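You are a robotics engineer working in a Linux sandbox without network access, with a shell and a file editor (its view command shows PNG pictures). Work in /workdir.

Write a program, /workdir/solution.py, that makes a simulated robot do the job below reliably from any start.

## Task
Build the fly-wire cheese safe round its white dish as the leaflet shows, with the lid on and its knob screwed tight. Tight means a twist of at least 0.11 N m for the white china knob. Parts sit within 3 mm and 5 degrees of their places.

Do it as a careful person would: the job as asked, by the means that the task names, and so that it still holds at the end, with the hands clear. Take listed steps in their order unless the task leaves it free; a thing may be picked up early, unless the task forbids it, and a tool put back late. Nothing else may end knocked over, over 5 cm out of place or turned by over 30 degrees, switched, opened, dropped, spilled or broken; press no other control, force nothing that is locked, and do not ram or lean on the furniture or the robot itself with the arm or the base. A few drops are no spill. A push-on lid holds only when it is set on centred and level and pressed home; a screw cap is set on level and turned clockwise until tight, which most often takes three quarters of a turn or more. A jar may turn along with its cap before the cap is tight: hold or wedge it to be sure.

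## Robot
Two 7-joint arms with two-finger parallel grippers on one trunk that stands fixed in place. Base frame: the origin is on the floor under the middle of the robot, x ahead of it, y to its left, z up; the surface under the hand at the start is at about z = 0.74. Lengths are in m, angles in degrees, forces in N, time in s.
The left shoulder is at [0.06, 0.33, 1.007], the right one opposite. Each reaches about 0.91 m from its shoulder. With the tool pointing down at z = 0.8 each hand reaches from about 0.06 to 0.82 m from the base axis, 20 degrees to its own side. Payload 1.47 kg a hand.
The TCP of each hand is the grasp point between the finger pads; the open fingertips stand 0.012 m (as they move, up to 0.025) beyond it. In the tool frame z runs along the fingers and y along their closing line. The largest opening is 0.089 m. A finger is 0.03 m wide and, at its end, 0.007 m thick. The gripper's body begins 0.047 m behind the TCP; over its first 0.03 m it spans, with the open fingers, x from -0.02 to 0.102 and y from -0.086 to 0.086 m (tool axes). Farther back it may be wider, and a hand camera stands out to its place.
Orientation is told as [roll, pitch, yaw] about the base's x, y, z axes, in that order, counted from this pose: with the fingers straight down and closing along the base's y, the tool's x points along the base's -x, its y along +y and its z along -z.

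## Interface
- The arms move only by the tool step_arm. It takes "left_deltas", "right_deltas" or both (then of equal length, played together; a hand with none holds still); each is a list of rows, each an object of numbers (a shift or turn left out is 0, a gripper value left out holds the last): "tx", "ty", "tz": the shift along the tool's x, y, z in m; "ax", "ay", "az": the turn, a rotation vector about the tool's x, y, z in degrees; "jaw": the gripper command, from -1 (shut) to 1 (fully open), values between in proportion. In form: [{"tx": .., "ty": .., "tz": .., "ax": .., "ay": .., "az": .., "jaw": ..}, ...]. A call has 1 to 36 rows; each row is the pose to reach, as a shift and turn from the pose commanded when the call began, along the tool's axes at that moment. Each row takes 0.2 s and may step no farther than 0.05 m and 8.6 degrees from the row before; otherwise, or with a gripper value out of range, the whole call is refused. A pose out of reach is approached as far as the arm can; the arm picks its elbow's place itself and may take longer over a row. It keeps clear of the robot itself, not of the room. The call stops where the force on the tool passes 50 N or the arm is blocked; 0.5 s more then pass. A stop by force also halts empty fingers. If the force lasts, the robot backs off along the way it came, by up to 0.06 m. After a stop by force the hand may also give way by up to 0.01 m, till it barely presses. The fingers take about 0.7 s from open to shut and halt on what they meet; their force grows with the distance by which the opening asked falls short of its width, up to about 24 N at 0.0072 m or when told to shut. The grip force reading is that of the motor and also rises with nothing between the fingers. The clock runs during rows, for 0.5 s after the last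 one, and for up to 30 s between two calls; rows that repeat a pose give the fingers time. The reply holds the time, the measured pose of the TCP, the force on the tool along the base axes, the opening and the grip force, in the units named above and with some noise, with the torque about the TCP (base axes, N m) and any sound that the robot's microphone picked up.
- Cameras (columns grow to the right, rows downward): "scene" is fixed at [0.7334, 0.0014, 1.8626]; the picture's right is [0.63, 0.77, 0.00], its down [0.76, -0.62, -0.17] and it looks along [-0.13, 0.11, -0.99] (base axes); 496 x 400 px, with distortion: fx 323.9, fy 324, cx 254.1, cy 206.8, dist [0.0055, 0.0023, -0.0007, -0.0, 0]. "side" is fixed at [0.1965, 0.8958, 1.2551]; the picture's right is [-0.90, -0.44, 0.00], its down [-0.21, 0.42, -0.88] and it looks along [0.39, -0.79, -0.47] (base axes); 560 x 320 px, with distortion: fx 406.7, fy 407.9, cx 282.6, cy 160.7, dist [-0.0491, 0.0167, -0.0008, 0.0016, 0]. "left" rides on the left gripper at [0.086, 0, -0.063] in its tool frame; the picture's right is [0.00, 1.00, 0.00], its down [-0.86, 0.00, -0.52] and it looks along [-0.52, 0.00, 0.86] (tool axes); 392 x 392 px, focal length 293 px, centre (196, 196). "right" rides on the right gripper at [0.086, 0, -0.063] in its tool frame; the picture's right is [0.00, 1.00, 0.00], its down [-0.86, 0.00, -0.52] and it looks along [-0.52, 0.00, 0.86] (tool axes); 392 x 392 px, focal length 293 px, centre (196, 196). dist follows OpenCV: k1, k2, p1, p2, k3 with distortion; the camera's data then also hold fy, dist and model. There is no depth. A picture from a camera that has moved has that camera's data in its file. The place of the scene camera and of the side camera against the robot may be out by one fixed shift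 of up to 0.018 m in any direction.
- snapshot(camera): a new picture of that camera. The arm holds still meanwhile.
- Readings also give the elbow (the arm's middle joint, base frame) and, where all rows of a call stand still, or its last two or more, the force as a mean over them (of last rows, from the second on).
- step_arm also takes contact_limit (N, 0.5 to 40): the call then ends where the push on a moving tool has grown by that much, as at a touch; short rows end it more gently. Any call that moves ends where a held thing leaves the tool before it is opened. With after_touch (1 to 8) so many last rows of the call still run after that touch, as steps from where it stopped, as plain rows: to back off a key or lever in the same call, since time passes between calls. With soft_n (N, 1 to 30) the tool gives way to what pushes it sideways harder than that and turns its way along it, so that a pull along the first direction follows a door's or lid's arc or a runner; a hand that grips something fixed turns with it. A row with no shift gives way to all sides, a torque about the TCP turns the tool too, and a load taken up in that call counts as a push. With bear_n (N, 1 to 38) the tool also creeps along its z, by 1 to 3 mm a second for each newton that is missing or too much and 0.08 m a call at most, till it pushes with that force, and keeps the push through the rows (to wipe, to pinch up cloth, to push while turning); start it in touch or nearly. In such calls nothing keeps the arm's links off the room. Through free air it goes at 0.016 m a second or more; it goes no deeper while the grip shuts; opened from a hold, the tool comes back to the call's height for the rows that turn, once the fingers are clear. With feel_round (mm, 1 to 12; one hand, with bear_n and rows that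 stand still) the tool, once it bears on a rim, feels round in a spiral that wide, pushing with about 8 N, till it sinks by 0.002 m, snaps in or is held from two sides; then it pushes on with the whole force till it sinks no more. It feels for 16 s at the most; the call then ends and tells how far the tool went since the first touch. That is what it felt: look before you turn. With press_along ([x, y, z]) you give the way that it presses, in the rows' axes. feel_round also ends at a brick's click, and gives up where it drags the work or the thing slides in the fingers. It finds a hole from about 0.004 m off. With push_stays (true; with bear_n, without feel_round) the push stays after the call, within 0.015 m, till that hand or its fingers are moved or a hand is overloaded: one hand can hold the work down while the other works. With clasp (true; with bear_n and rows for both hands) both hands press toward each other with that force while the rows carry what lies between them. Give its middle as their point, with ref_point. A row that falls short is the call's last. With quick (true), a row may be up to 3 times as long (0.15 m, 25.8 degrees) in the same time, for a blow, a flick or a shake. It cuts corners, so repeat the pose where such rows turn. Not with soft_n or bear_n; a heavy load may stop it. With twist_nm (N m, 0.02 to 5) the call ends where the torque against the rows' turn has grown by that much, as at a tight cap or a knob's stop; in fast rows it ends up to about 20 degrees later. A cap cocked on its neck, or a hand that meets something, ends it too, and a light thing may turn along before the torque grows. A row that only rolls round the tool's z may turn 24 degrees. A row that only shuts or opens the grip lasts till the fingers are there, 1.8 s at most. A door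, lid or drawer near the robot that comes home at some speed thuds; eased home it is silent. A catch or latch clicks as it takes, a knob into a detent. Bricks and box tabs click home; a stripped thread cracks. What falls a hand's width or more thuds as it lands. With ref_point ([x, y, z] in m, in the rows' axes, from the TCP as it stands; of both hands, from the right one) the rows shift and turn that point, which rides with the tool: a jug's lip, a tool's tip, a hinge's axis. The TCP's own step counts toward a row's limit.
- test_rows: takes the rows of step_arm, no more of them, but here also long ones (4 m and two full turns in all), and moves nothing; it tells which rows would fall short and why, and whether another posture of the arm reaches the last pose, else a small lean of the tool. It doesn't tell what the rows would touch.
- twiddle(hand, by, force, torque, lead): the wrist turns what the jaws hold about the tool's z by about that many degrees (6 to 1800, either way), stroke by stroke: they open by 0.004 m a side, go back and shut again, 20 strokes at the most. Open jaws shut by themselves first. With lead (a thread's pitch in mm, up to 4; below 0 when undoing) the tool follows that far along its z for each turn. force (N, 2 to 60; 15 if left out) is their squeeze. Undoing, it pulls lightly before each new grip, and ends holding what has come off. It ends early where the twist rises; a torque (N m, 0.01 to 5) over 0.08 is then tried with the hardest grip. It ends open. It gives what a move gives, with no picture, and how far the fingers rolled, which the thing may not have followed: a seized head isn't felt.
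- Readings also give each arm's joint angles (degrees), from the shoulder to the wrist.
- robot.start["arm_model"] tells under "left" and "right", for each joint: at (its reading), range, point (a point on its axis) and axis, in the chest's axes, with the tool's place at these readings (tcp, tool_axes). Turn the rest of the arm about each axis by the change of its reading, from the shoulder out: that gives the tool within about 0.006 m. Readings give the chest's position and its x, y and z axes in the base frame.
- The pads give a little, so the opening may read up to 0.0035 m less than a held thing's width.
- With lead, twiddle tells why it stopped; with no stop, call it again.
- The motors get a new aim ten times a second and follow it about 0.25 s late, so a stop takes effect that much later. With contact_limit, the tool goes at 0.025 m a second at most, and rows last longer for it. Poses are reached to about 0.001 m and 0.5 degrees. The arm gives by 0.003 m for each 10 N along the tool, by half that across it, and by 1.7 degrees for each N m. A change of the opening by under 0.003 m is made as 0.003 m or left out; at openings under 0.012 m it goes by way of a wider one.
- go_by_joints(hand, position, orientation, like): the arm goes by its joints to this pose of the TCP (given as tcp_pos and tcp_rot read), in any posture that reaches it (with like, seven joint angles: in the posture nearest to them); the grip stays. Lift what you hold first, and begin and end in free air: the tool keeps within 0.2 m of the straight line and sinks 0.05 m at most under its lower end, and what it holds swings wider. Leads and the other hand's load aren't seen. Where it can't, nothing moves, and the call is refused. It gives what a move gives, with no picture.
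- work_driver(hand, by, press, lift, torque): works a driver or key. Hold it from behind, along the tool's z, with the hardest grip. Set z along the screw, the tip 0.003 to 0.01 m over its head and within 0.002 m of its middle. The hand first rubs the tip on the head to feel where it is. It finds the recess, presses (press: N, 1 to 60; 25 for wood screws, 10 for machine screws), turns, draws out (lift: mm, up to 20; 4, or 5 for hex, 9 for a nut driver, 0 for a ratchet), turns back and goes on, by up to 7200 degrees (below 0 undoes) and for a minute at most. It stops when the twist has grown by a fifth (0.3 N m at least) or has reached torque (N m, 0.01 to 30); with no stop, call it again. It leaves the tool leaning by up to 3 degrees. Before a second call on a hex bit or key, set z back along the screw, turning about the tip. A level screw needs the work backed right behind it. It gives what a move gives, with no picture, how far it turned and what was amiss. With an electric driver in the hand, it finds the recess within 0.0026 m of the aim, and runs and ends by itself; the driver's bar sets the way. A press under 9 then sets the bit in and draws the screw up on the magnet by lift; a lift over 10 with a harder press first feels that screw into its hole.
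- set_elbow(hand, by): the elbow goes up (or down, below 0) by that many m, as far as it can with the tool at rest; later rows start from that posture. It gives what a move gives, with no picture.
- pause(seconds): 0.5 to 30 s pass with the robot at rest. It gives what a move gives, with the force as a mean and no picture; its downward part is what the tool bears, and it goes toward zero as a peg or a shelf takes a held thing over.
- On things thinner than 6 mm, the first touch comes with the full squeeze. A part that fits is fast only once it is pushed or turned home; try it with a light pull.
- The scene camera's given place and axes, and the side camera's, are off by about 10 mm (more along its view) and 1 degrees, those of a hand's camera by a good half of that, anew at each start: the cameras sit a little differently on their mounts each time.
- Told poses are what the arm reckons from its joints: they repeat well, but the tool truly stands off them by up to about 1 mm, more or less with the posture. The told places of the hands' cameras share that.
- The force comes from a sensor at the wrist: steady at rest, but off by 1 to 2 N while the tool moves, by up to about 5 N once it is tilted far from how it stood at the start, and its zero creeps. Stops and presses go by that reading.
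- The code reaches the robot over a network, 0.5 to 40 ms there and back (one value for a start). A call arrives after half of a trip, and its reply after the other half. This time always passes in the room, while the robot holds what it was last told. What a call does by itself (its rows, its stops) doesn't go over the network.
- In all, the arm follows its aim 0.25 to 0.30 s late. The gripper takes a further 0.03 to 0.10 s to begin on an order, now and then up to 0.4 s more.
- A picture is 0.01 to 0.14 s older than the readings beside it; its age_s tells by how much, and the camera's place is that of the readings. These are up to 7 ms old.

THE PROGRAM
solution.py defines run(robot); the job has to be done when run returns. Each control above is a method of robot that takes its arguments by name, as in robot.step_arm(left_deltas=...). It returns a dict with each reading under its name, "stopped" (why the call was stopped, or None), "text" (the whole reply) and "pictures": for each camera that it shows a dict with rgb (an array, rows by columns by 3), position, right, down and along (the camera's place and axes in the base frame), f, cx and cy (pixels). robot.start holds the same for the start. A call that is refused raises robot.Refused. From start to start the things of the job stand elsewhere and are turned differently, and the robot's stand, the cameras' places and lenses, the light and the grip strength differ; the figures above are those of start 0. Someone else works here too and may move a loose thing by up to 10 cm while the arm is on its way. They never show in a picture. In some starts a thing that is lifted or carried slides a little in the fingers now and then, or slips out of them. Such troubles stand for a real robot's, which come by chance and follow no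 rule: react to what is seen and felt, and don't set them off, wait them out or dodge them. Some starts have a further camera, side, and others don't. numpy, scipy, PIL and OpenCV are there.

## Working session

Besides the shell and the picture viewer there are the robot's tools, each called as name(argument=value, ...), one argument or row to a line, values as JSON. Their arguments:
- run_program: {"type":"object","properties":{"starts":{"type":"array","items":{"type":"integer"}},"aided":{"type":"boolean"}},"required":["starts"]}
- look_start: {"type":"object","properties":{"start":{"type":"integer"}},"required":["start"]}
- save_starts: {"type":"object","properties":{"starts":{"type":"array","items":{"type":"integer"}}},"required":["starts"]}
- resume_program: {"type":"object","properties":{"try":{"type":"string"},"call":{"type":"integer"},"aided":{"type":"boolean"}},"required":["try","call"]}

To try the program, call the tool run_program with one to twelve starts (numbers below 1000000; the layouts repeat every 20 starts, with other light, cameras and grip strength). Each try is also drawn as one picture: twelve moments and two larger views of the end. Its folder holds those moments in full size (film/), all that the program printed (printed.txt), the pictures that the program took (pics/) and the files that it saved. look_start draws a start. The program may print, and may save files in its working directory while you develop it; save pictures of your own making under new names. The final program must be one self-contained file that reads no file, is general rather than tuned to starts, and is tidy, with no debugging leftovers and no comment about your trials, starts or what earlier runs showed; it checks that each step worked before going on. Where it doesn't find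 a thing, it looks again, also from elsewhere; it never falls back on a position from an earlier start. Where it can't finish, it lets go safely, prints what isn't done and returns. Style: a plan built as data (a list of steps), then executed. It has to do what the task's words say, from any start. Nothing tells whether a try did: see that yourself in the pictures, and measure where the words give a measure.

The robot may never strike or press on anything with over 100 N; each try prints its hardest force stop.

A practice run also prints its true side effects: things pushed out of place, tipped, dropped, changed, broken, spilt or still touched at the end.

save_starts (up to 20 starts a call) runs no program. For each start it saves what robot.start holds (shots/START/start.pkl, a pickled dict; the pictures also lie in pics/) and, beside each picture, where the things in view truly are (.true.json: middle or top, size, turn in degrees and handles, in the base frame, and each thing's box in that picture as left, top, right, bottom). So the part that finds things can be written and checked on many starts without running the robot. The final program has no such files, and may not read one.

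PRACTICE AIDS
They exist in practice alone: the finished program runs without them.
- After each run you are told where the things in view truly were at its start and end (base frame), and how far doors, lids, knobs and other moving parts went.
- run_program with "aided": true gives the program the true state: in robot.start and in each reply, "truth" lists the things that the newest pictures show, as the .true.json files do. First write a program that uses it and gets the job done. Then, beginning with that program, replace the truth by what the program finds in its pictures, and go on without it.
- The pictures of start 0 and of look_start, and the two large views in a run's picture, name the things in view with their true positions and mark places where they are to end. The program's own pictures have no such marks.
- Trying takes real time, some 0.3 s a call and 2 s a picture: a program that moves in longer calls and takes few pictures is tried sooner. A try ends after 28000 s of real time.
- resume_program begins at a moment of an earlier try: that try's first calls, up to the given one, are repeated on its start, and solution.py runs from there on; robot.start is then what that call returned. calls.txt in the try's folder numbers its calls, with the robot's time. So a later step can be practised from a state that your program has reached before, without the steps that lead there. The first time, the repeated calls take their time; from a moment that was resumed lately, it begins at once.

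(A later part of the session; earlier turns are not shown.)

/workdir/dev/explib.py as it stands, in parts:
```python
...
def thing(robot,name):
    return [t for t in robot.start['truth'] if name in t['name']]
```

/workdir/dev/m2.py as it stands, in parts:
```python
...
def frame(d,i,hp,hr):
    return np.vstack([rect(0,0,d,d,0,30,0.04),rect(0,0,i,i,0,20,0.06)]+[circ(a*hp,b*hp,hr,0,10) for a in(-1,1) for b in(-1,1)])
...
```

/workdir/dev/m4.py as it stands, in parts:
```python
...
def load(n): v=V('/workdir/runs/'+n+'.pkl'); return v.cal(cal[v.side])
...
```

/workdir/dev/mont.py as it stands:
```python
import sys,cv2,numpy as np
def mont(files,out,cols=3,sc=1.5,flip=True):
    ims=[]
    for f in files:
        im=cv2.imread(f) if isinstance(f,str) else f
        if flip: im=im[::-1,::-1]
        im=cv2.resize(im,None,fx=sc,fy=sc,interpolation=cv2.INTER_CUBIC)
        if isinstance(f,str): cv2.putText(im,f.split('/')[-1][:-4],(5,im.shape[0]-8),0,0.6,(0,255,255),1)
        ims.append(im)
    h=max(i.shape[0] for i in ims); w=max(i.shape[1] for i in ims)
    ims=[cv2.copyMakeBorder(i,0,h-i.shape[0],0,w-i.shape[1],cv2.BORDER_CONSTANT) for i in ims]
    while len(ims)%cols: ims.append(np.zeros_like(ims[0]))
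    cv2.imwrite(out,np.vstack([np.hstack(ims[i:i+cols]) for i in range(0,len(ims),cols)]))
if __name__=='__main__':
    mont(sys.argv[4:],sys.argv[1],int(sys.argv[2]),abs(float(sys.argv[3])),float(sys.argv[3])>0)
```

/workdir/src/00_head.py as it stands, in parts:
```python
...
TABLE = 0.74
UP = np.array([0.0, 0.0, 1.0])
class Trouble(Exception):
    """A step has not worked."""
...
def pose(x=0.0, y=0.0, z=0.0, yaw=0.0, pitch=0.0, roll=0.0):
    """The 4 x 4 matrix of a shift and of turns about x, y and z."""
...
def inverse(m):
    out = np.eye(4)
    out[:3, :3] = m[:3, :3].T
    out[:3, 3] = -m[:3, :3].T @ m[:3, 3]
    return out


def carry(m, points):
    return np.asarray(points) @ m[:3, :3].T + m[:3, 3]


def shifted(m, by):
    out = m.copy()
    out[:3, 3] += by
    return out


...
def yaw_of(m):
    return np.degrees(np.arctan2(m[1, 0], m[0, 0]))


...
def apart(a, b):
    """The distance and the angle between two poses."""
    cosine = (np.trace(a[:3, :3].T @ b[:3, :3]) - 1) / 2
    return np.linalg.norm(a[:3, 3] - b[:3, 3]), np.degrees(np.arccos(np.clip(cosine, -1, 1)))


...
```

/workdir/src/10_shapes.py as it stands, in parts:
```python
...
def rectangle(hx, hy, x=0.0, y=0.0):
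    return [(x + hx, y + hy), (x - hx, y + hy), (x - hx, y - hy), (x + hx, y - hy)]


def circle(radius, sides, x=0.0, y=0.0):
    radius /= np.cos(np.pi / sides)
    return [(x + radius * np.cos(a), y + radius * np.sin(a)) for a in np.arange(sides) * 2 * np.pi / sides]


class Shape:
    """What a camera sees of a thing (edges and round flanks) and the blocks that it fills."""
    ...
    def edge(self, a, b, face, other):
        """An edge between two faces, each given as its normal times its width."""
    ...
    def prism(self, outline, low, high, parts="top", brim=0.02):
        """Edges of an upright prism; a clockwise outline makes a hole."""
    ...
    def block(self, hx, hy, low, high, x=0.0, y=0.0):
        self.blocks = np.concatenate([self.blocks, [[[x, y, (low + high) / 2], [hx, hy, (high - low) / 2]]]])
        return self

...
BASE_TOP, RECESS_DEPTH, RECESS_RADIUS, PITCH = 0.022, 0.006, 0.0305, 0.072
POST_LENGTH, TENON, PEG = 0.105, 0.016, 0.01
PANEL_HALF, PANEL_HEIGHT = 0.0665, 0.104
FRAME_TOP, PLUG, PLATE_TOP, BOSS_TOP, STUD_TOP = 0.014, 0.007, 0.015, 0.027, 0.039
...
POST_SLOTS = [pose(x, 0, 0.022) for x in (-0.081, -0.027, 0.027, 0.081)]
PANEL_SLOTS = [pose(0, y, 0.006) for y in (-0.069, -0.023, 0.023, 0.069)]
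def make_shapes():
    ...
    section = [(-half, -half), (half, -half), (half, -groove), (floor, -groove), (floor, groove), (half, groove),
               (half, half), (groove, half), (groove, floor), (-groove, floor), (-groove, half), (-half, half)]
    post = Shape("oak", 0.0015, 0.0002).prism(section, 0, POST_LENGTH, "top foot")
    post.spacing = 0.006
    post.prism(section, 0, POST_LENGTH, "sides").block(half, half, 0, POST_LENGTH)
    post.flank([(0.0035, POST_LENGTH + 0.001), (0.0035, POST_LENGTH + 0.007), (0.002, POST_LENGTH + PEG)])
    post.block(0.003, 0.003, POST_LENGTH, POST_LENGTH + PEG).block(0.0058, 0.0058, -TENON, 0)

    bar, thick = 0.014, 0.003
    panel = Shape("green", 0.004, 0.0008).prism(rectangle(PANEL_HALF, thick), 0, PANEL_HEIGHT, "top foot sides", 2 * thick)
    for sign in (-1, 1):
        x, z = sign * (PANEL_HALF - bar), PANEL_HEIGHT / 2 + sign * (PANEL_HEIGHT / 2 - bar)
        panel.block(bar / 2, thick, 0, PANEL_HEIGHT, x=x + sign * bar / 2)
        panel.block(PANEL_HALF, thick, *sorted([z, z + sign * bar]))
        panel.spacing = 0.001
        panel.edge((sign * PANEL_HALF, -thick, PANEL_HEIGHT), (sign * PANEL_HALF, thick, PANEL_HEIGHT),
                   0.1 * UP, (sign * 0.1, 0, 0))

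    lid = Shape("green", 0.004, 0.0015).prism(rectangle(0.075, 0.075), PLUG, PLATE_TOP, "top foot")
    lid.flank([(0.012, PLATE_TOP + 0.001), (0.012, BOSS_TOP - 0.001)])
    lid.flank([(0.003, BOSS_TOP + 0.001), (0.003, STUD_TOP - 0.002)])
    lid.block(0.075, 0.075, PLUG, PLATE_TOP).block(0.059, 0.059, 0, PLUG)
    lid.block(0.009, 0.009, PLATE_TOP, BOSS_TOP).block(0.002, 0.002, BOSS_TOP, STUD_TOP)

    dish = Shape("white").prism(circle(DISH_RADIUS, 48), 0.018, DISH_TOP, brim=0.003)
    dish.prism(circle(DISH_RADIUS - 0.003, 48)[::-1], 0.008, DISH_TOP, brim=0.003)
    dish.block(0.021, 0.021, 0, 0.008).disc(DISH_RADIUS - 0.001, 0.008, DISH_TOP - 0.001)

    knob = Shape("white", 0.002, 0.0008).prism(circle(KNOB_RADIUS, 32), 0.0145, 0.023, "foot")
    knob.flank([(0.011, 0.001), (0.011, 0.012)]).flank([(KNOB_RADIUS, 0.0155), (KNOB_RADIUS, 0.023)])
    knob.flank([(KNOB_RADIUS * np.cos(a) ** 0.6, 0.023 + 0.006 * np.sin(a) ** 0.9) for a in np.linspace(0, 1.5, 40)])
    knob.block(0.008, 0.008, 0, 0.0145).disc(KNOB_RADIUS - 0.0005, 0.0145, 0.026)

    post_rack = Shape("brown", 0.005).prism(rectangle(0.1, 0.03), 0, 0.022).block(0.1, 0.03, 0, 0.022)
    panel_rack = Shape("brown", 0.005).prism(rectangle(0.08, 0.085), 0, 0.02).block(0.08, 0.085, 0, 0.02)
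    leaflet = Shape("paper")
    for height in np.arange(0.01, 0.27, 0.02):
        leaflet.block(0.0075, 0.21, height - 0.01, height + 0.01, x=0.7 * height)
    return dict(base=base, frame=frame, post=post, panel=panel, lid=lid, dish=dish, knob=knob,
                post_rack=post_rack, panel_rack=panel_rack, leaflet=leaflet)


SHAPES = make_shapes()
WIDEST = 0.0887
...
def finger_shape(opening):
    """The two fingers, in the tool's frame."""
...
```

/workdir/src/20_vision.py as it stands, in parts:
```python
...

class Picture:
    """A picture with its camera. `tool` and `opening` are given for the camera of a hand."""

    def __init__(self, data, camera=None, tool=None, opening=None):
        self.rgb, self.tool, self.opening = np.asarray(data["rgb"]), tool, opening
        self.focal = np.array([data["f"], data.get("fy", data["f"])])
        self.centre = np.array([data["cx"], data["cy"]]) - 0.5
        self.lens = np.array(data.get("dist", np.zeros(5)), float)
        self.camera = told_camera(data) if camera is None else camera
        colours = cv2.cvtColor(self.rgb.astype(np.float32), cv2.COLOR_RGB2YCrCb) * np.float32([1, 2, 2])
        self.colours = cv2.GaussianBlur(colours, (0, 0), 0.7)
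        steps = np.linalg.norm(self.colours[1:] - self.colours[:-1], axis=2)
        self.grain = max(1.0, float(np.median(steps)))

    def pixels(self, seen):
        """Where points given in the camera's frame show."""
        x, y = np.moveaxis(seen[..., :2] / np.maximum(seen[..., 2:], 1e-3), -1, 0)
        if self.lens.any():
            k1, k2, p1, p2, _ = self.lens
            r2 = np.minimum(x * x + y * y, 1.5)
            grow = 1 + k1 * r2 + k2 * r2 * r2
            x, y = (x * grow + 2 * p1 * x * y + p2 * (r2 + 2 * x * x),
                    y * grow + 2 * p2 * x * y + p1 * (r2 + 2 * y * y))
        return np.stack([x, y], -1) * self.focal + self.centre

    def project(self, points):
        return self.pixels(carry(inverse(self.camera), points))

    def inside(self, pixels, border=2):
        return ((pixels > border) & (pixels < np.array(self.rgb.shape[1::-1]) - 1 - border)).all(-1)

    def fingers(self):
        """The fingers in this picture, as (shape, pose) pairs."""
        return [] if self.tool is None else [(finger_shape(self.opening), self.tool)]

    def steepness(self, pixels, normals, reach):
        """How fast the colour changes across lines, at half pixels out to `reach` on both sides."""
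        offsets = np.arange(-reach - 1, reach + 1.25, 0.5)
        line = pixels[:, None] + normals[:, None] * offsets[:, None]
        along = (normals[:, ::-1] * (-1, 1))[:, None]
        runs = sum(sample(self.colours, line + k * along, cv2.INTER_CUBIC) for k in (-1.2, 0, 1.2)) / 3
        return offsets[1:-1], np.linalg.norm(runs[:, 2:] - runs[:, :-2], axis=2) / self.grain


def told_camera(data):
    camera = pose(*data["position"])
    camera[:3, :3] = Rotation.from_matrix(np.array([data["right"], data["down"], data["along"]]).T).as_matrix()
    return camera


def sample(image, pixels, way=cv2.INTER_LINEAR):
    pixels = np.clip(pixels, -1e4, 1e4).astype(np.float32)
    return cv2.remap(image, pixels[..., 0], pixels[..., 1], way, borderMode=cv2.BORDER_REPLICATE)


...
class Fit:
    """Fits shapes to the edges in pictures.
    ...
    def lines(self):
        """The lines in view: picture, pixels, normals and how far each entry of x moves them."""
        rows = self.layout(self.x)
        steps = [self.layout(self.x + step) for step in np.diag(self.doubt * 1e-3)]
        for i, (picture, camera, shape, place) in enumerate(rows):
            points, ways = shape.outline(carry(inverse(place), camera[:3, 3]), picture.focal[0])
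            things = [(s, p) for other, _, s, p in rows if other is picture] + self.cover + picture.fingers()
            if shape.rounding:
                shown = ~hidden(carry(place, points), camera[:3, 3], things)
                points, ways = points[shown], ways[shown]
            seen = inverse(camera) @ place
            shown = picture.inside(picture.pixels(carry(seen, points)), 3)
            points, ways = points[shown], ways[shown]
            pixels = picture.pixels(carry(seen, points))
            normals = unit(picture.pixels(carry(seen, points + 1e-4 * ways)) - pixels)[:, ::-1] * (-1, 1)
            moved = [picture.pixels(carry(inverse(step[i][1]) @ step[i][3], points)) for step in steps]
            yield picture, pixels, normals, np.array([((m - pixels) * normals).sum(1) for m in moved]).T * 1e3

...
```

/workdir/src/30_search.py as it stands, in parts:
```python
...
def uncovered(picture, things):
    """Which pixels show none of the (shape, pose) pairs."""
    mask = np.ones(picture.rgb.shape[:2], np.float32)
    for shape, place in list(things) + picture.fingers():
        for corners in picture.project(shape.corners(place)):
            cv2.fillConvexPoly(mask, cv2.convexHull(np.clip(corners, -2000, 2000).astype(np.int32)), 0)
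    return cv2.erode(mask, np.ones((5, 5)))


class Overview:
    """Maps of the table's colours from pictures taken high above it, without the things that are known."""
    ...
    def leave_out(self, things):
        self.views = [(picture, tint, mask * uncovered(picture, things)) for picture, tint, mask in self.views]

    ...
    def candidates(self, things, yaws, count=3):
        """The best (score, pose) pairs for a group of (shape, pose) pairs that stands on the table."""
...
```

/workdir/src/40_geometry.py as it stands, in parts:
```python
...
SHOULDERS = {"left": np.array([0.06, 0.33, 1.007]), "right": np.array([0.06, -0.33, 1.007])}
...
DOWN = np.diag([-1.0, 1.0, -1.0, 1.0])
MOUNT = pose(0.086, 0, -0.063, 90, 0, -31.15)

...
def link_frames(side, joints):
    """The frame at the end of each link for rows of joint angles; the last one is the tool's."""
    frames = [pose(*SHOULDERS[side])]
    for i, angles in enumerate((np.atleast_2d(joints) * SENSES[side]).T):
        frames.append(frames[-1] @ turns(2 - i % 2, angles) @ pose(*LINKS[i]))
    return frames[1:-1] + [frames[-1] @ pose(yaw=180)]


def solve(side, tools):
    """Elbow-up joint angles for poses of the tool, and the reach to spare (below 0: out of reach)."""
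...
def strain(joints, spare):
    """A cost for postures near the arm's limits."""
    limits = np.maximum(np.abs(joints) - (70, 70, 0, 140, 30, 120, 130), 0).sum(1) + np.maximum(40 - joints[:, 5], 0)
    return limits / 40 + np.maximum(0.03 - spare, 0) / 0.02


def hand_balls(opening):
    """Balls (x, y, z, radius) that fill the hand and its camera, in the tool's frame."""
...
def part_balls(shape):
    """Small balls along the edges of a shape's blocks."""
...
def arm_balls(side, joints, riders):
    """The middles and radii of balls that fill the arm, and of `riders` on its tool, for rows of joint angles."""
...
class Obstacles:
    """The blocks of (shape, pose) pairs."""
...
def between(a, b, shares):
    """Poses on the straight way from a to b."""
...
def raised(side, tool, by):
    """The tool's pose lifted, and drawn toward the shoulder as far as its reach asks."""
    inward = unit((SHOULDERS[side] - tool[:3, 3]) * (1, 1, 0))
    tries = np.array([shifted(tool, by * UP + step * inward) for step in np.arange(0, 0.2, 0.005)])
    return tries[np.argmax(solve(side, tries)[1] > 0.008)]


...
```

```bash
cd /workdir && cp -r src src_ctx3 && python3 - <<'PY'
import re
p='src/20_vision.py'; s=open(p).read()
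a=s.index('class Picture:'); b=s.index('    def project(self')
s=s[:a]+'''class Picture:
    """A picture from the camera of an arm, with what the arm carried in it as (shape, pose) pairs."""

    def __init__(self, data, arm, load=()):
        self.rgb, self.arm, self.tool = np.asarray(data["rgb"]), arm, arm.place
        self.focal, self.centre = data["f"], np.array([data["cx"], data["cy"]]) - 0.5
        self.fingers = finger_shape(arm.opening)
        self.hand = [(self.fingers, self.tool), *load]
        colours = cv2.cvtColor(self.rgb.astype(np.float32), cv2.COLOR_RGB2YCrCb) * np.float32([1, 2, 2])
        self.colours = cv2.GaussianBlur(colours, (0, 0), 0.7)
        steps = np.linalg.norm(self.colours[1:] - self.colours[:-1], axis=2)
        self.grain = max(1.0, float(np.median(steps)))

    @property
    def camera(self):
        return self.tool @ self.arm.mount

    def pixels(self, seen):
        """Where points given in the camera's frame show."""
        return seen[..., :2] / np.maximum(seen[..., 2:], 1e-3) * self.focal + self.centre

'''+s[b:]
a=s.index('    def fingers(self):'); b=s.index('    def steepness')
s=s[:a]+s[b:]
a=s.index('def told_camera'); b=s.index('def sample(')
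s=s[:a]+s[b:]
s=s.replace('picture.focal[0]','picture.focal').replace('self.cover + picture.fingers()','self.cover + picture.hand')
open(p,'w').write(s)
p='src/30_search.py'; s=open(p).read()
s=s.replace('list(things) + picture.fingers()','list(things) + picture.hand'); open(p,'w').write(s)
p='src/10_shapes.py'; s=open(p).read()
a=s.index('    bar, thick = 0.014'); b=s.index('    lid = Shape(')
s=s[:a]+'''    thick = 0.003
    panel = Shape("green", 0.004, 0.0008).block(PANEL_HALF, thick, 0, PANEL_HEIGHT)
    panel.prism(rectangle(PANEL_HALF, thick), 0, PANEL_HEIGHT, "top foot sides", 2 * thick)
    panel.spacing = 0.001
    for x in (-PANEL_HALF, PANEL_HALF):
        panel.edge((x, -thick, PANEL_HEIGHT), (x, thick, PANEL_HEIGHT), 0.1 * UP, (x, 0, 0))

'''+s[b:]
open(p,'w').write(s)
PY
cat > src/50_arm.py <<'EOF'
# ------------------------------------------------------------------------------------------ arms

class Arm:
    """One arm: its readings, the pose that it was last told to take and its camera's place on the tool."""

    def __init__(self, robot, side):
        self.robot, self.side, self.mount = robot, side, MOUNT
        self.parking = np.array(PARKING, float)
        self.read(robot.start)
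        self.aim = self.place

    def read(self, reply):
        roll, pitch, yaw = reply[self.side + "_tcp_rot"]
        self.place = pose(*reply[self.side + "_tcp_pos"], yaw, pitch, roll) @ DOWN
        self.joints, self.force, self.torque = (np.array(reply[f"{self.side}_{name}"], float)
                                                for name in ("joint angles", "contact_force", "wrist_torque"))
        self.opening, self.stopped = reply[self.side + "_opening"], reply.get("stopped")

    def play(self, rows, goal, **options):
        """Plays rows that lead to `goal`; tells whether they ran to their end."""
        self.read(self.robot.step_arm(**{self.side + "_deltas": rows}, **options))
        arrived = not self.stopped and "bear_n" not in options and apart(self.place, goal)[0] < 0.005
        self.aim = goal if arrived else self.place
        return arrived

    def slide(self, goal, step=0.02, turn=6.0, **options):
        """Moves straight to a pose; tells whether it got there."""
        way = inverse(self.aim) @ goal
        twist = Rotation.from_matrix(way[:3, :3]).as_rotvec(degrees=True)
        count = int(np.clip(np.ceil(max(np.linalg.norm(way[:3, 3]) / step, np.linalg.norm(twist) / turn)), 1, 36))
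        rows = [dict(zip(("tx", "ty", "tz", "ax", "ay", "az"), map(float, np.r_[way[:3, 3], twist] * (i + 1) / count)))
                for i in range(count)]
        return self.play(rows, goal, **options)

    def roll(self, angle, step, sink=0.0, **options):
        """Turns about the tool's z while it advances along it."""
        count = max(1, int(np.ceil(abs(angle) / step)))
        rows = [{"az": float(angle * (i + 1) / count), "tz": float(sink * (i + 1) / count)} for i in range(count)]
        return self.play(rows, self.aim @ pose(z=sink, yaw=angle), **options)

    def bear(self, force, **options):
        """Presses straight down."""
        self.play([{}] * 8, self.aim, bear_n=force, press_along=(-self.aim[2, :3]).tolist(), **options)

    def swing(self, joints):
        """Goes to a posture by the joints."""
        goal = link_frames(self.side, joints)[-1][0]
        angles = Rotation.from_matrix((goal @ DOWN)[:3, :3]).as_euler("xyz", degrees=True)
        for _ in range(3):
            self.read(self.robot.go_by_joints(hand=self.side, position=goal[:3, 3].tolist(), orientation=angles.tolist(),
                                              like=list(map(float, joints))))
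            self.aim = self.place if self.stopped else goal
            if self.stopped:
                raise Trouble(f"the {self.side} arm was stopped on its way")
            if np.abs(self.joints - joints).max() < 15:
                break

    def jaws(self, opening):
        self.play([{"jaw": float(np.clip(2 * opening / WIDEST - 1, -1, 1))}] * 2, self.aim)

    def rest(self, seconds=0.5):
        self.read(self.robot.pause(seconds=seconds))

    def snapshot(self):
        self.rest()
        return self.robot.snapshot(camera=self.side)["pictures"][self.side]
EOF
sed -i 's/^MOUNT = pose(0.086, 0, -0.063, 90, 0, -31.15)/&\nPARKING = (0, -42, 0, 125, 0, 60, 0)/' src/40_geometry.py
cat > src/55_parts.py <<'EOF'
# ----------------------------------------------------------------------------- how parts are held

class Handling:
    """How a kind of part is gripped and where it belongs.

    `pinches` are the tool's poses, in the part's frame, at the point that the pads close on; the TCP is
    `depth` behind it, and the tool may tilt about its closing line. The jaws come `opening` wide and read
    `width` on the part, which may then sit off by `slack` (x, y, z, yaw, pitch, roll in the tool's axes).
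    Its `seats` are poses on the part of kind `holder`; it meets them `entry` above, at any of its `turns`.
    """

    def __init__(self, pinches, depth, tilts, opening, width, slack, holder=None, seats=(), entry=0.0, turns=(0,)):
        self.depth, self.opening, self.width, self.slack = depth, opening, width, np.array(slack)
        self.holder, self.seats, self.entry = holder, list(seats), entry
        self.turns = np.array([pose(yaw=yaw) for yaw in turns])
        options = list(product(pinches, (0, 180), tilts))
        self.grips = np.array([shifted(pinch @ pose(yaw=flip, pitch=tilt) @ pose(z=-depth), UP * tilts[tilt])
                               for pinch, flip, tilt in options])
        self.tilts = np.array([abs(tilt) for _, _, tilt in options])


def about(pinch, step, end=360):
    """A pinch turned about the part's upright axis."""
    return [pose(yaw=yaw) @ pinch @ DOWN for yaw in range(0, end, step)]


def both_ways(rises):
    """Tilts to either side, each with the rise that keeps the finger's corner clear."""
    return {sign * tilt: rise for tilt, rise in rises.items() for sign in (1, -1)}


QUARTERS, ANY_WAY = range(0, 360, 90), range(0, 360, 30)
HANDLING = {
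    "base": Handling(about(pose(0, -0.0583, 0.0167), 90), 0.0213, {0: 0}, 0.075, 0.0597, [0] * 6),
    "dish": Handling(about(pose(0, -0.0415, 0.017, roll=20), 360), 0.0253, {0: 0}, 0.022, 0.0072,
                     [0.002, 0.001, 0.001, 2, 2, 2], "base", [pose(z=BASE_TOP - RECESS_DEPTH)], RECESS_DEPTH, ANY_WAY),
    "post": Handling(about(pose(z=0.094), 90, 180), 0.01, both_ways({0: 0, 20: 0, 35: 0}), 0.035, 0.02,
                     [0.002, 0.0002, 0.001, 0.3, 1.5, 0.3],
                     "base", [pose(yaw=yaw) @ pose(-PITCH, -PITCH, BASE_TOP) for yaw in QUARTERS], TENON),
    "panel": Handling(about(pose(z=0.096), 360), 0.01, both_ways({0: 0, 15: 0, 30: 0}), 0.025, 0.006,
                      [0.003, 0.0002, 0.001, 0.2, 1, 0.2],
                      "base", [pose(yaw=yaw) @ pose(0, -PITCH, BASE_TOP) for yaw in QUARTERS], POST_LENGTH, (0, 180)),
    "frame": Handling(about(pose(0, -0.0725, 0.0075), 90), 0.02, both_ways({0: 0, 20: 0.003}), 0.04, 0.025,
                      [0.002, 0.0003, 0.001, 0.4, 1, 1], "base", [pose(z=BASE_TOP + POST_LENGTH)], PEG, QUARTERS),
    "lid": Handling(about(pose(z=0.0215), 30, 180), 0.02, both_ways({0: 0, 20: 0.004, 30: 0.005}), 0.04, 0.024,
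                    [0.002, 0.0002, 0.001, 2, 1, 0.3], "frame", [pose(z=FRAME_TOP - PLUG)], PLUG, QUARTERS),
    "knob": Handling(about(pose(z=0.019), 30, 180), 0.016, both_ways({0: 0, 20: 0, 35: 0}), 0.05, 0.0316,
                     [0.002, 0.0002, 0.001, 0, 1, 0.3], "lid", [pose(z=BOSS_TOP + 0.0063)], 0.006, ANY_WAY),
}
EOF
grep -n "roll\|rpy(" dev/expB.py dev/expC.py dev/expE.py | cut -c1-240 | head -20
```

```text
dev/expB.py:14:    R.jump([0.3,-0.33,1.0],rpy(0,0,-90))
dev/expB.py:17:    M=rpy(0,0,180); M=Rot.from_rotvec([-20,0,0],degrees=True).as_matrix()@M
dev/expB.py:40:        y0,y1=pick(a,ga); p=np.array([x,y,0]); M0=rpy(0,0,y0); M1=rpy(0,0,y1); print('post',i,y0,y1,h)
dev/expC.py:16:    R.jump([0.3,-0.33,1.0],rpy(0,0,-90))
dev/expC.py:18:    M=rpy(0,0,180); M=Rot.from_rotvec([-20,0,0],degrees=True).as_matrix()@M
dev/expC.py:37:        y0,y1=pick(a,ga); p=np.array([x,y,0]); M0=rpy(0,0,y0); M1=rpy(0,0,y1); print('post',i,y0,y1,h)
dev/expC.py:48:    L.grip(0.025); p=np.array([.6489,.2216,0]); M=rpy(0,0,66)
dev/expC.py:56:        p=P[:3,3]*[1,1,0]; h=G[:3,3]*[1,1,0]; M0=rpy(0,0,y0); M1=rpy(0,0,y1); print('panel',i,y0,y1,h)
dev/expC.py:67:    L.jump([0.3,0.33,1.0],rpy(0,0,90))
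```

```bash
cd /workdir && sed -n 17,34p dev/expC.py | cut -c1-260; cat dev/expE.py | cut -c1-260
```

```text
    c=np.array([0.5019,0.3919,0]); L.grip(0.022)
    M=rpy(0,0,180); M=Rot.from_rotvec([-20,0,0],degrees=True).as_matrix()@M
    z=M[:,2]; tip=np.array([0,0.0415,0.757]); p=c+tip-z*0.0253
    L.jump(p-z*0.08,M); L.go(p,step=0.02); L.grip(0)
    L.go(p+[0,0,0.2]); q=p-c+B+[0,0,0.016]
    L.go(q+[0,0,0.19]); L.go(q+[0,0,0.02]); L.go(q-[0,0,0.004],step=0.002,contact_limit=3); L.say('dish down')
    L.grip(0.022); L.go(L.cp-z*0.06); L.by([0,0,0.12])
    posts=[(0.4563,0.0916,-177.5),(0.4538,0.1457,-87.2),(0.4514,0.1998,2.7),(0.4488,0.2538,-87.2)]
    L.grip(0.035)
    def pick(a,ga):
        best=None
        for j in range(-4,5):
            y0=a+90*j; y1=ga+90*j
            for w in(-360,0,360):
                if 10<y0<320 and -10<y1+w<290:
                    cst=abs(y0-170)+abs(y1+w-140)
                    if best is None or cst<best[0]: best=(cst,y0,y1+w)
        return best[1:]
def run(robot):
    L=Arm(robot,'left'); R=Arm(robot,'right')
    base=pose(0.4989,-0.0567,TABLE,-101.9)
    ps=[lookat(R,B+[0,0,0.84],f'r_a',yaw=-180,d=0.24),lookat(R,B+[0,0,0.84],f'r_b',yaw=-130,d=0.24,pitch=0)]
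    base=fit(ps,'base',base)
    for k in range(4): print((base@pose(0,0,0,90*k)@pose(-.072,-.072))[:2,3]); fit(ps,'post',base@pose(0,0,0,90*k)@pose(-.072,-.072,.022),[.001,.001,.001,2,1,1])
    F=pose(0.5194,-0.2622,TABLE,-90.26); G=base@pose(0,0,0.126)
    g=pose(0,-0.0725,0.0275)@DOWN_; R.grip(0.04)
    t=F@g; assert R.jump(t[:3,3]+[0,0,0.06],t[:3,:3]); goT(R,t,step=0.02); R.grip(0); R.say('frame grip'); pic(R,'fr_g')
    R.by([0,0,0.02],step=0.005); R.say('up'); R.by([0,0,0.16]); goT(R,shifted(G@g,[0,0,0.05])); goT(R,shifted(G@g,[0,0,0.02]),step=0.01)
    for k in range(3):
        H=inhand(R,pic(R,f'fr_a{k}'),'frame',inverse(g),[.002,.001,.001,.5,1,1],0.007)
        goT(R,shifted(G,[0,0,0.014])@inverse(H)); R.take(robot.pause(seconds=0.5)); e=inverse(G)@T(R)@H; print('   err',e[:3,3]*1000,Rot.from_matrix(e[:3,:3]).as_rotvec(degrees=True))
        R.go(R.cp-[0,0,0.018],step=0.002,contact_limit=6); R.say('frame in'); e=inverse(G)@T(R)@H; print('   err',e[:3,3]*1000,Rot.from_matrix(e[:3,:3]).as_rotvec(degrees=True))
        pic(R,f'fr_b{k}')
        if e[2,3]<0.003: break
        R.by([0,0,0.012])
    R.grip(0.04); R.say('open'); R.by([0,0,0.06])
    ps=[lookat(R,B+[0,0,0.87],f'fr_c',yaw=-180,d=0.24),lookat(R,B+[0,0,0.87],f'fr_d',yaw=-130,d=0.24,pitch=0)]
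    G=fit(ps,'frame',G,[.002,.002,.003,1,1,1])
    G=pose(*G[:2,3],0.873,yaw_of(G)); F=pose(0.7224,-0.2432,TABLE,162.52+90)
    g=pose(0,0,0.0415)@DOWN_
    t=F@g; assert R.jump(t[:3,3]+[0,0,0.06],t[:3,:3]); goT(R,t,step=0.02); R.grip(0); R.say('lid grip'); pic(R,'lid_g')
    R.by([0,0,0.02],step=0.005); R.say('up'); R.by([-0.05,0,0.16]); goT(R,shifted(G@g,[0,0,0.04])); goT(R,shifted(G@g,[0,0,0.015]),step=0.01)
    H=inhand(R,pic(R,f'lid_a'),'lid',inverse(g),[.002,.001,.001,2,1,1],0.02)
    goT(R,shifted(G,[0,0,0.01])@inverse(H)); R.go(R.cp-[0,0,0.014],step=0.002,contact_limit=6); R.say('lid in'); e=inverse(G)@T(R)@H; print('   err',e[:3,3]*1000,Rot.from_matrix(e[:3,:3]).as_rotvec(degrees=True))
    R.take(robot.step_arm(right_deltas=[{}]*8,bear_n=20)); R.sync(); R.say('bear'); pic(R,'lid_b')
    R.by([0,0,0.004],step=0.001,hold=2); R.say('pull'); R.by([0,0,-0.006],step=0.001,contact_limit=6); R.say('push')
    R.grip(0.05); R.by([0,0,0.06])
    ps=[lookat(R,B+[0,0,0.89],f'lid_c',yaw=-180,d=0.22),lookat(R,B+[0,0,0.89],f'lid_d',yaw=-130,d=0.22,pitch=0)]
    G=fit(ps,'lid',G,[.002,.002,.003,1,1,1])
    F=pose(0.5529,-0.4416,TABLE,-120); g=pose(0,0,0.035)@DOWN_; G=pose(*G[:2,3],0.900,-120)
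    t=F@g; assert R.jump(t[:3,3]+[0,0,0.1],t[:3,:3]); goT(R,t,step=0.02); R.grip(0); R.say('knob grip'); pic(R,'kn_g')
    R.by([0,0,0.22]); goT(R,shifted(G@g,[0,0,0.05])); goT(R,shifted(G@g,[0,0,0.018]),step=0.01)
    H=inhand(R,pic(R,f'kn_a'),'knob',inverse(g),[.002,.0002,.001,.01,1,.1],0.02)
    goT(R,shifted(G,[0,0,0.015])@inverse(H)); R.go(R.cp-[0,0,0.018],step=0.001,contact_limit=3); R.say('knob in'); e=inverse(G)@T(R)@H; print('   err',e[:3,3]*1000,Rot.from_matrix(e[:3,:3]).as_rotvec(degrees=True))
    pic(R,'kn_b')
```

```bash
cd /workdir && grep -h "frame in\|lid in\|^bear\|^pull\|^push\|err\|twiddle" runs/01[0-2]*/printed.txt | cut -c1-230 | head -30; grep -h "post\|feel\|felt" runs/005*/printed.txt | cut -c1-330 | head -14
```

```text
   err [ -0.0868  -0.0552 107.4132] [0.0689 0.0431 0.0984]
   err [-0.3031  0.0014 94.0132] [0.0689 0.0431 0.0984]
   err [  0.234    0.2457 106.9706] [ 0.1387  0.1296 -0.2023]
   err [ 0.0589  0.1066 93.1706] [ 0.1387  0.1296 -0.2023]
   err [ -0.2041   0.3382 108.1504] [-0.0183  0.1775 -0.2238]
   err [-0.2727  0.0806 93.9496] [-0.0181  0.0775 -0.2238]
   err [ -0.2875  -0.1709 108.2421] [0.0158 0.2691 0.0175]
   err [-0.2587 -0.4069 93.9407] [0.0163 0.1691 0.0175]
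   err [-0.3944 -0.2203 13.7464] [-0.0744  0.1699  0.1917]
frame in t=288.9 p=[ 0.4296 -0.039   0.9039] rot=[0.5, -0.6, -101.9] F=[-0.2  0.3 -0.3] T=[ 0.   -0.04  0.03] w=0.0248 g=27.1 stopped in row 5 (right hand): the force on the tool changed by as much as was asked; the commanded pose
   err [-0.5071  0.356  11.9814] [0.4257 0.07   0.0972]
   err [ 0.275  -0.952  13.8291] [-0.4054 -0.1551  0.0048]
frame in t=296.0 p=[ 0.4298 -0.039   0.8957] rot=[-0.1, -0.5, -102.1] F=[-0.4 -0.1  0.2] T=[ 0.   -0.04 -0.04] w=0.0248 g=26.4 stopped in row 10 (right hand): the force on the tool changed by as much as was asked; the commanded po
   err [-0.3821  0.277   3.1019] [-0.105   0.1447 -0.0912]
   err [ 1.0999 -0.5198 12.6846] [-0.5136  0.0747 -0.0509]
frame in t=303.0 p=[ 0.4292 -0.0393  0.8954] rot=[-0.1, -0.7, -102.1] F=[ 0.   0.2 -0.7] T=[0.03 0.06 0.  ] w=0.0248 g=26.8 stopped in row 10 (right hand): the force on the tool changed by as much as was asked; the commanded pose 
   err [ 0.101  -0.2466  2.7912] [-0.1138 -0.0263 -0.0466]
lid in t=328.9 p=[ 0.5008 -0.0546  0.9151] rot=[0.0, -0.5, -102.1] F=[-0.6 -0.1  0. ] T=[0.   0.01 0.03] w=0.024 g=26.9 stopped in row 8 (right hand): the force on the tool changed by as much as was asked; the commanded pose now l
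   err [-0.2464  0.5006  1.5221] [ 0.1214  0.0365 -0.0486]
bear t=331.1 p=[ 0.5024 -0.0531  0.9151] rot=[0.6, -0.1, -102.1] F=[-4.4 -2.1 17.5] T=[-0.1   0.09  0.01] w=0.024 g=26.9
pull t=334.0 p=[ 0.5023 -0.0534  0.915 ] rot=[0.6, -0.1, -102.1] F=[-3.2 -1.8 13. ] T=[-0.07  0.02  0.02] w=0.024 g=26.7
push t=335.7 p=[ 0.5025 -0.0543  0.9152] rot=[0.3, -0.2, -102.1] F=[-1.3  0.1  0.5] T=[-0.09 -0.17  0.01] w=0.024 g=27.1 stopped in row 6 (right hand): the force on the tool changed by as much as was asked; the commanded pose now 
   err [ 0.6476  0.7812 11.0053] [ 0.0961  0.0801 -0.1985]
bear t=370.2 p=[ 0.5007 -0.0547  0.9423] rot=[0.1, -0.7, -120.2] F=[-1.7 -0.5  4.8] T=[-0.08  0.03  0.02] w=0.0316 g=26.9
pull t=374.2 p=[ 0.501  -0.0546  0.9431] rot=[0.9, -0.1, 150.0] F=[-0.3  0.4 -1.5] T=[-0.03 -0.08  0.01] w=0.0316 g=26.8
twiddle t=426.7 p=[ 0.5008 -0.0539  0.9409] rot=[1.5, 0.3, 149.6] F=[-0.5  0.6  0.1] T=[-0.08 -0.08  0.01] w=0.0472 g=0.1 fingers rolled: 720.0 strokes: 6
twiddle t=478.8 p=[ 0.4988 -0.0542  0.9445] rot=[2.3, 0.1, 149.4] F=[-0.3  0.4  0. ] T=[-0.06 -0.04  0.  ] w=0.0467 g=0.1 fingers rolled: 720.0 strokes: 6
twiddle t=529.7 p=[ 0.4996 -0.055   0.9488] rot=[2.3, 1.4, 118.7] F=[-0.3  0.6 -0.1] T=[-0.09 -0.05  0.01] w=0.0464 g=0.0 fingers rolled: 580.0 strokes: 6 stopped: the twist at the wrist rose to the torque asked for
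post grip t=49.6 p=[0.4546 0.1469 0.865 ] rot=[-0.2, 0.0, -177.2] F=[ 0.1 -0.2  0. ] T=[-0.01  0.01  0.  ] w=0.02 g=25.7
post up t=51.6 p=[0.4543 0.1469 0.8899] rot=[-0.2, 0.1, -177.2] F=[ 0.  -0.1 -0.3] T=[0.02 0.01 0.  ] w=0.02 g=26.5
post back t=84.4 p=[0.454  0.1472 0.8649] rot=[0.1, -0.1, -176.7] F=[ 0.5 -0.1  0.5] T=[0.01 0.   0.  ] w=0.02 g=27.1 stopped in row 11 (left hand): the force on the tool changed by as much as was asked; the commanded pose now lies on the row's line, as far along as the tool got
```

```bash
cd /workdir && sed -i 's/"dish": Handling(about(pose(0, -0.0415, 0.017, roll=20), 360)/"dish": Handling(about(pose(0, -0.0415, 0.017, roll=20), 20)/' src/55_parts.py
cat > src/60_scene.py <<'EOF'
# --------------------------------------------------------------------------------- what is known

class Thing:
    """A thing and its pose on what holds it: another thing, an arm or, with None, the table."""

    def __init__(self, kind, holder=None, local=None):
        self.kind, self.shape, self.holder, self.local = kind, SHAPES[kind], holder, local
        self.seat = None

    @property
    def place(self):
        return self.local if self.holder is None else self.holder.place @ self.local

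    def put(self, holder, place):
        self.holder, self.local = holder, place if holder is None else inverse(holder.place) @ place

    def chain(self):
        """This thing and what bears it, down to an arm or None."""
        return [self] + (self.holder.chain() if isinstance(self.holder, Thing) else [self.holder])

    @property
    def root(self):
        return self.chain()[-2]


def pairs(things, origin=np.eye(4)):
    return [(thing.shape, inverse(origin) @ thing.place) for thing in things]


# What stands on the table, in the order of the search, and the turn after which it looks the same.
KIT = {"base": 90, "frame": 90, "lid": 90, "panel_rack": 180, "post_rack": 180, "leaflet": 36, "dish": 0, "knob": 0}
ON_TABLE = np.array([0.003, 0.003, 0, 1.5, 0, 0])
SURE = 0.55


class Scene:
    """The arms, the things and the wall, as far as they are known."""

    def __init__(self, robot):
        self.arms = [Arm(robot, side) for side in ("left", "right")]
        self.things = [Thing(kind) for kind in KIT]
        for kind, slots in (("post", POST_SLOTS), ("panel", PANEL_SLOTS)):
            self.things += [Thing(kind, self.one(kind + "_rack"), slot) for slot in slots]
        self.table, self.wall = None, -1.0
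        self.homes = {}

    def all(self, kind):
        return [thing for thing in self.things if thing.kind == kind]

    def one(self, kind):
        return self.all(kind)[0]

    def group(self, holder):
        """A thing with all that it bears, or all that an arm holds."""
        return [thing for thing in self.things if holder in thing.chain()]

    def standing(self, without=()):
        return [thing for thing in self.group(None) if thing.root.local is not None and thing not in without]

    def other(self, arm):
        return self.arms[1 - self.arms.index(arm)]

    def room(self):
        """The table and the wall beside it, with the switch on the wall."""
        room = Shape("table").block(0.5, 1.0, TABLE - 0.5, TABLE - 0.003, x=0.7)
        room.block(1.5, 0.2, 0, 2, y=self.wall - 0.2).block(1.5, 0.2, 1.08, 1.22, y=self.wall - 0.185)
        return [(room, np.eye(4))]

    def obstacles(self, arm, without=()):
        other, body = self.other(arm), Shape("white")
        middles, radii = arm_balls(other.side, other.parking, hand_balls(WIDEST))
        for (x, y, z), radius in zip(middles[0][radii > 0.02], radii[radii > 0.02]):
            body.block(radius, radius, z - radius, z + radius, x, y)
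        return Obstacles(pairs(self.standing(without)) + self.room() + [(body, np.eye(4))])

    def riders(self, arm):
        """Balls that fill the hand and what it holds, in the tool's frame."""
        held = [(part_balls(shape), place) for shape, place in pairs(self.group(arm), arm.place)]
        return np.concatenate([hand_balls(arm.opening)] + [np.c_[carry(place, b[:, :3]), b[:, 3]] for b, place in held])

    def look(self, arm):
        data = arm.snapshot()
        return Picture(data, arm, pairs(self.group(arm)))

    def measure(self, pictures, thing, doubt, pivot=None, search=True):
        """Fits a thing, with all that it bears, by moving it about `pivot` (given in its holder's frame)."""
        group, start, doubt = self.group(thing), thing.local, np.asarray(doubt, float)
        pivot = start if pivot is None else pivot

        def layout(x):
            move = np.zeros(6)
            move[doubt > 0] = x
            thing.local = pivot @ pose(*move) @ inverse(pivot) @ start
            return [(picture, picture.camera, *pair) for pair in pairs(group) for picture in pictures]

        fit = Fit(layout, doubt[doubt > 0], pairs(self.standing(group)), search)
        layout(fit.x)
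        return fit

    def confirm(self, pictures, thing, doubt, pivot=None):
        """Measures a thing, more widely if need be; if it is not there, it keeps its pose."""
        start = thing.local
        for width in (1, 3):
            fit = self.measure(pictures, thing, width * np.asarray(doubt), pivot)
            if fit.support > SURE and fit.count > 12:
                return True
            thing.local = start
        return False

    def search(self, pictures):
        """Measures all that stands on the table, and finds what is not where it was; tells what is missing."""
        roots = [thing for thing in self.things if thing.holder is None]
        lost = [root for root in roots if root.local is None or not self.confirm(pictures, root, ON_TABLE)]
        overview = Overview(pictures, pairs(thing for thing in self.standing() if thing.root not in lost))
        if self.table is None:
            self.table = GRID[overview.table].min(0)[:2], GRID[overview.table].max(0)[:2]
            self.wall = self.table[0][1] - 0.012
        missing = []
        for root in lost:
            before, half = root.local, KIT[root.kind] / 2
            root.local = np.eye(4)
            yaws = np.arange(-half, half + 1, 3 if root.kind == "leaflet" else 6) + (0 if before is None else yaw_of(before))
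            for _, root.local in overview.candidates(pairs(self.group(root)), yaws):
                if root.kind == "leaflet" or self.confirm(pictures, root, ON_TABLE):
                    overview.leave_out(pairs(self.group(root)))
                    self.homes[root] = root.local
                    break
            else:
                root.local = before
                missing.append(root.kind)
        return missing

    def calibrate(self, pictures, things=()):
        """Finds a camera's place on its tool from its pictures of the fingers and of flat things on the table."""
        arm, best = pictures[0].arm, -1.0
        starts = [arm.mount] if things else [MOUNT @ pose(z=z) for z in (0, -0.008, 0.008)]
        doubt = [0.001 if things else 0.003] * 2 + [0.001 if things else 0.005] + [0.4] * 3 + [0.003, 0.003, 2] * len(things)
        for start in starts:
            def layout(x):
                mount = start @ pose(*x[:6])
                moved = [(t.shape, t.place @ pose(dx, dy, 0, yaw)) for t, (dx, dy, yaw) in zip(things, x[6:].reshape(-1, 3))]
                return [(p, p.tool @ mount, *pair) for p in pictures for pair in moved + [(p.fingers, p.tool)]]

            fit = Fit(layout, doubt, pairs(self.standing(things)))
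            if fit.support > best + 0.01:
                best, arm.mount = fit.support, start @ pose(*fit.x[:6])
        if best < SURE:
            raise Trouble(f"the {arm.side} camera's pictures do not fit")
EOF
cat > src/70_planning.py <<'EOF'
# -------------------------------------------------------------------------------- grips and ways

VIEW_BACK, HOVER, LIFT = 0.06, 0.025, 0.035
LEAST_GAP, LEAST_SPARE = 0.004, 0.006


def effort(arm, stages, opening=0.0, obstacles=None):
    """The cost of each option, given as a row of the tool's poses; infinite if out of reach or in the way."""
    stages = np.stack(stages, -3)
    joints, spare = solve(arm.side, stages)
    cost = np.where(spare > LEAST_SPARE, strain(joints, spare), np.inf).reshape(-1, stages.shape[-3]).max(1)
    joints = joints.reshape(len(cost), -1, 7)
    cost[np.ptp(joints, axis=1).max(1) > 60] = np.inf
    able = np.isfinite(cost)
    if obstacles is not None and able.any():
        gaps = obstacles.gaps(*arm_balls(arm.side, joints[able].reshape(-1, 7), hand_balls(opening)))
        gaps = gaps.reshape(able.sum(), -1).min(1)
        cost[able] += np.where(gaps > LEAST_GAP, np.maximum(0.02 - gaps, 0) / 0.01, np.inf)
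    return cost.reshape(stages.shape[:-3])


def grip_costs(scene, arm, thing, lift=LIFT):
    """The cost of taking a thing by each of its grips."""
    how = HANDLING[thing.kind]
    tools = thing.place @ how.grips
    stages = [tools @ pose(z=-VIEW_BACK), tools, pose(z=lift) @ tools]
    return effort(arm, stages, how.opening, scene.obstacles(arm, [thing])) + (how.tilts / 25) ** 2


def seat_costs(scene, arm, thing, goals, locals_):
    """The cost of setting a thing on each goal (rows) from each of its poses in the hand (columns)."""
    how = HANDLING[thing.kind]
    tools = np.asarray(goals)[:, None] @ np.linalg.inv(locals_)
    stages = [pose(z=how.entry + HOVER) @ tools, tools, tools @ pose(z=-VIEW_BACK)]
    return effort(arm, stages, how.opening, scene.obstacles(arm, [thing]))


def choose(scene, thing, goals, upright=False):
    """The cost, arm and grip of the easiest way to bring a thing to one of the goals."""
    how, options = HANDLING[thing.kind], []
    for arm in scene.arms:
        costs = np.where(upright & (how.tilts > 0), np.inf, grip_costs(scene, arm, thing))
        able = np.isfinite(costs)
        if able.any():
            costs[able] += seat_costs(scene, arm, thing, goals, np.linalg.inv(how.grips[able])).min(0)
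        options.append((costs.min(), arm, how.grips[costs.argmin()]))
    return min(options, key=lambda option: option[0])


def route(scene, arm, goal):
    """Postures by way of which the arm gets to a posture, clear of everything."""
    obstacles, riders = scene.obstacles(arm), scene.riders(arm)
    ends = np.array([arm.joints, goal])
    tools = link_frames(arm.side, ends)[-1]
    end_gaps = obstacles.gaps(*arm_balls(arm.side, ends, riders))
    legs = {}

    def leg(a, b):
        if (a.tobytes(), b.tobytes()) not in legs:
            joints = np.linspace(a, b, 3 + int((np.abs(b - a) * (1, 1, 1, 1, 0.5, 0.5, 0.3)).max() / 1.5))
            gaps = obstacles.gaps(*arm_balls(arm.side, joints, riders))
            off = np.linalg.norm(link_frames(arm.side, joints)[-1][:, None, :3, 3] - tools[:, :3, 3], axis=2)
            wanted = np.minimum(0.04, (end_gaps + 0.3 * off).min(1))
            clear = (gaps > np.minimum(0.008, (end_gaps - 0.002 + 0.1 * off).min(1))).all()
            legs[a.tobytes(), b.tobytes()] = 1 + 200 * np.maximum(wanted - gaps, 0).max() if clear else np.inf
        return legs[a.tobytes(), b.tobytes()]

    def above(tool):
        rises = [height - tool[2, 3] for height in (0.88, 0.94, 1.0, 1.06, 1.12, 1.18) if height > tool[2, 3] + 0.02]
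        postures = [solve(arm.side, raised(arm.side, tool, rise)) for rise in rises]
        return [[]] + [[joints[0]] for joints, spare in postures if spare[0] > 0]

    ways = [up + middle + down + [ends[1]]
            for middle in ([], [np.array(PARKING, float)]) for up in above(tools[0]) for down in above(tools[1])]
    best_cost, best = np.inf, None
    for way in sorted(ways, key=len):
        cost = len(way)
        for a, b in zip([ends[0]] + way, way):
            cost += leg(a, b) - 1 if cost < best_cost else 0
        if cost < best_cost:
            best_cost, best = cost, way
    if best is None:
        raise Trouble(f"no clear way was found for the {arm.side} arm")
    return best


def room_for(scene, thing, places, without=()):
    """The gap between a thing at each of these places on the table and all that is round it."""
    own = scene.group(thing)
    balls = np.concatenate([carry(place, part_balls(shape)[:, :3]) for shape, place in pairs(own, thing.place)])
    points = balls @ places[:, :3, :3].transpose(0, 2, 1) + places[:, None, :3, 3]
    around = Obstacles(pairs(scene.standing([*own, *without])))
    edge = np.minimum(points[..., :2] - scene.table[0], scene.table[1] - points[..., :2]).min((1, 2))
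    return np.minimum(around.gaps(points, 0.0), edge)


def ease_of_building(scene, places):
    """The cost of reaching all seats that are still free, with the base at each of these places."""
    total, offsets = np.zeros(len(places)), {"base": np.eye(4)}
    for kind, how in HANDLING.items():
        loose = [thing for thing in scene.all(kind) if thing.seat is None]
        if how.seats:
            offsets[kind] = offsets[how.holder] @ how.seats[0]
        if how.seats and loose:
            side = min(SHOULDERS, key=lambda side: np.linalg.norm(SHOULDERS[side] - loose[0].place[:3, 3]))
            usable = how.tilts <= (0 if kind == "knob" else 90)
            for seat in free_seats(scene, kind):
                goals = pose(z=how.entry + HOVER) @ places @ offsets[how.holder] @ how.seats[seat]
                joints, spare = solve(side, goals[:, None] @ how.grips[usable])
                costs = np.where(spare > LEAST_SPARE + 0.004, strain(joints, spare), 30).reshape(len(places), -1)
                total += (costs + (how.tilts[usable] / 25) ** 2).min(1)
    return total


def free_seats(scene, kind):
    return [i for i in range(len(HANDLING[kind].seats)) if all(thing.seat != i for thing in scene.all(kind))]


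def slides(scene, thing, shifts, yaws):
    """Places that a thing can slide to in a straight line, with the cost of the move and of the crowding there."""
    moves = np.array(list(product(shifts, shifts, yaws)))
    places = np.array([shifted(thing.place @ pose(yaw=yaw), (x, y, 0)) for x, y, yaw in moves])
    costs = np.hypot(*moves.T[:2]) / 0.05 + np.abs(moves[:, 2]) / 30 + np.any(moves, axis=1)
    now = room_for(scene, thing, thing.place[None])[0]
    for share in (1.0, 0.5, 0.25, 0.75):
        gaps = room_for(scene, thing, np.array([between(thing.place, place, [share])[0] for place in places]))
        costs = costs + (share == 1) * np.maximum(0.04 - gaps, 0) / 0.02
        places, costs = (values[gaps > min(0.015, now - 0.001)] for values in (places, costs))
    return places, costs
EOF
cat > dev/lib.py <<'EOF'
import glob,pickle,json,sys,time,types
for _f in sorted(glob.glob('/workdir/src/*.py')): exec(compile(open(_f).read(),_f,'exec'))
from mont import mont
np.set_printoptions(precision=4,suppress=True,linewidth=170)
def fake_robot(r): return types.SimpleNamespace(start=r)
def oldpic(f,arm):
    r=pickle.load(open('/workdir/runs/'+f+'.pkl','rb')); arm.read(r['last'])
    return Picture(r['pictures'][arm.side],arm)
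def draw(fit,S=3,crop=True,gamma=0.75,size=620):
    ims={}
    for pic,px,n,_ in fit.lines():
        if id(pic) not in ims: ims[id(pic)]=[cv2.resize((255*(pic.rgb[:,:,::-1]/255.)**gamma).astype(np.uint8),None,fx=S,fy=S,interpolation=cv2.INTER_CUBIC),[]]
        im,al=ims[id(pic)]; al+=list(px)
        for p in px: cv2.circle(im,tuple(int(v) for v in np.round((p+.5)*S-.5)),1,(0,0,255),-1)
    out=[]
    for im,al in ims.values():
        if crop and al:
            lo=np.maximum((np.min(al,0)-12)*S,0).astype(int); hi=((np.max(al,0)+12)*S).astype(int); im=im[lo[1]:hi[1],lo[0]:hi[0]]
        f=min(1,size/max(im.shape)); out.append(cv2.resize(im,None,fx=f,fy=f,interpolation=cv2.INTER_AREA))
    return out
def sheet(ims,out='/workdir/pics/a.png',cols=4,H=480):
    rows=[]
    for i in range(0,len(ims),cols):
        r=np.zeros((H,cols*H,3),np.uint8)
        for j,im in enumerate(ims[i:i+cols]):
            s=H/max(im.shape[:2]); im=cv2.resize(im,None,fx=s,fy=s,interpolation=cv2.INTER_AREA)[:H,:H]; r[:im.shape[0],j*H:j*H+im.shape[1]]=im
        rows.append(r)
    cv2.imwrite(out,np.vstack(rows))
def rdir(s): return f"{'014' if s<10 else '015'}_start{s}"
def startof(s): return pickle.load(open(f'/workdir/runs/{rdir(s)}/start.pkl','rb'))
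def kind_of(n): return ('post_rack' if n=='post rack' else 'panel_rack' if n=='panel rack' else 'post' if 'post' in n else 'panel' if 'panel' in n else 'base' if 'base' in n else 'frame' if 'frame' in n else 'lid' if 'lid' in n else 'dish' if 'dish' in n else 'knob' if 'knob' in n else n)
def truth(s):
    out={}
    for t in startof(s)['truth']: out.setdefault(kind_of(t['name']),[]).append(pose(*t['centre'][:2],TABLE,t.get('yaw',0)))
    return out
EOF
cat > dev/t3.py <<'EOF'
from lib import *
M=Scene.measure; log=[]
def measure(self,pictures,thing,*a,**k):
    f=M(self,pictures,thing,*a,**k); log.append(f'{thing.kind[:7]} {f.support:.2f}'); return f
Scene.measure=measure
out={}
for s in map(int,sys.argv[1:]) if sys.argv[1:] else range(20):
    t0=time.time(); sc=Scene(fake_robot(startof(s))); T=truth(s); log.clear()
    P={a:[oldpic(f'{rdir(s)}/{a.side}{i}',a) for i in range(3)] for a in sc.arms}
    for a in sc.arms: sc.calibrate(P[a][:1])
    allp=sum(P.values(),[]); miss=sc.search(allp)
    for a in sc.arms: sc.calibrate(P[a],[sc.one(k) for k in('base','frame','lid')])
    log.append('|'); miss+=sc.search(allp)
    err=[f"{np.linalg.norm((sc.one(k).place-T[k][0])[:2,3])*1e3:.1f}" if k in T else '-' for k in KIT]
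    print(s,miss,*[l.split()[-1] if len(log)==16 else l for l in log],'err',*err,f'{time.time()-t0:.0f}s',flush=True)
    out[s]=dict(places={k:sc.one(k).place for k in KIT},table=sc.table,wall=sc.wall)
if len(out)==20: pickle.dump(out,open('scenes.pkl','wb'))
EOF
cd dev && python3 t3.py
```

```text
Traceback (most recent call last):
  File "/workdir/dev/t3.py", line 14, in <module>
    err=[f"{np.linalg.norm((sc.one(k).place-T[k][0])[:2,3])*1e3:.1f}" if k in T else '-' for k in KIT]
                            ~~~~~~~~~~~~~~~^~~~~~~~
TypeError: unsupported operand type(s) for -: 'NoneType' and 'float'
```

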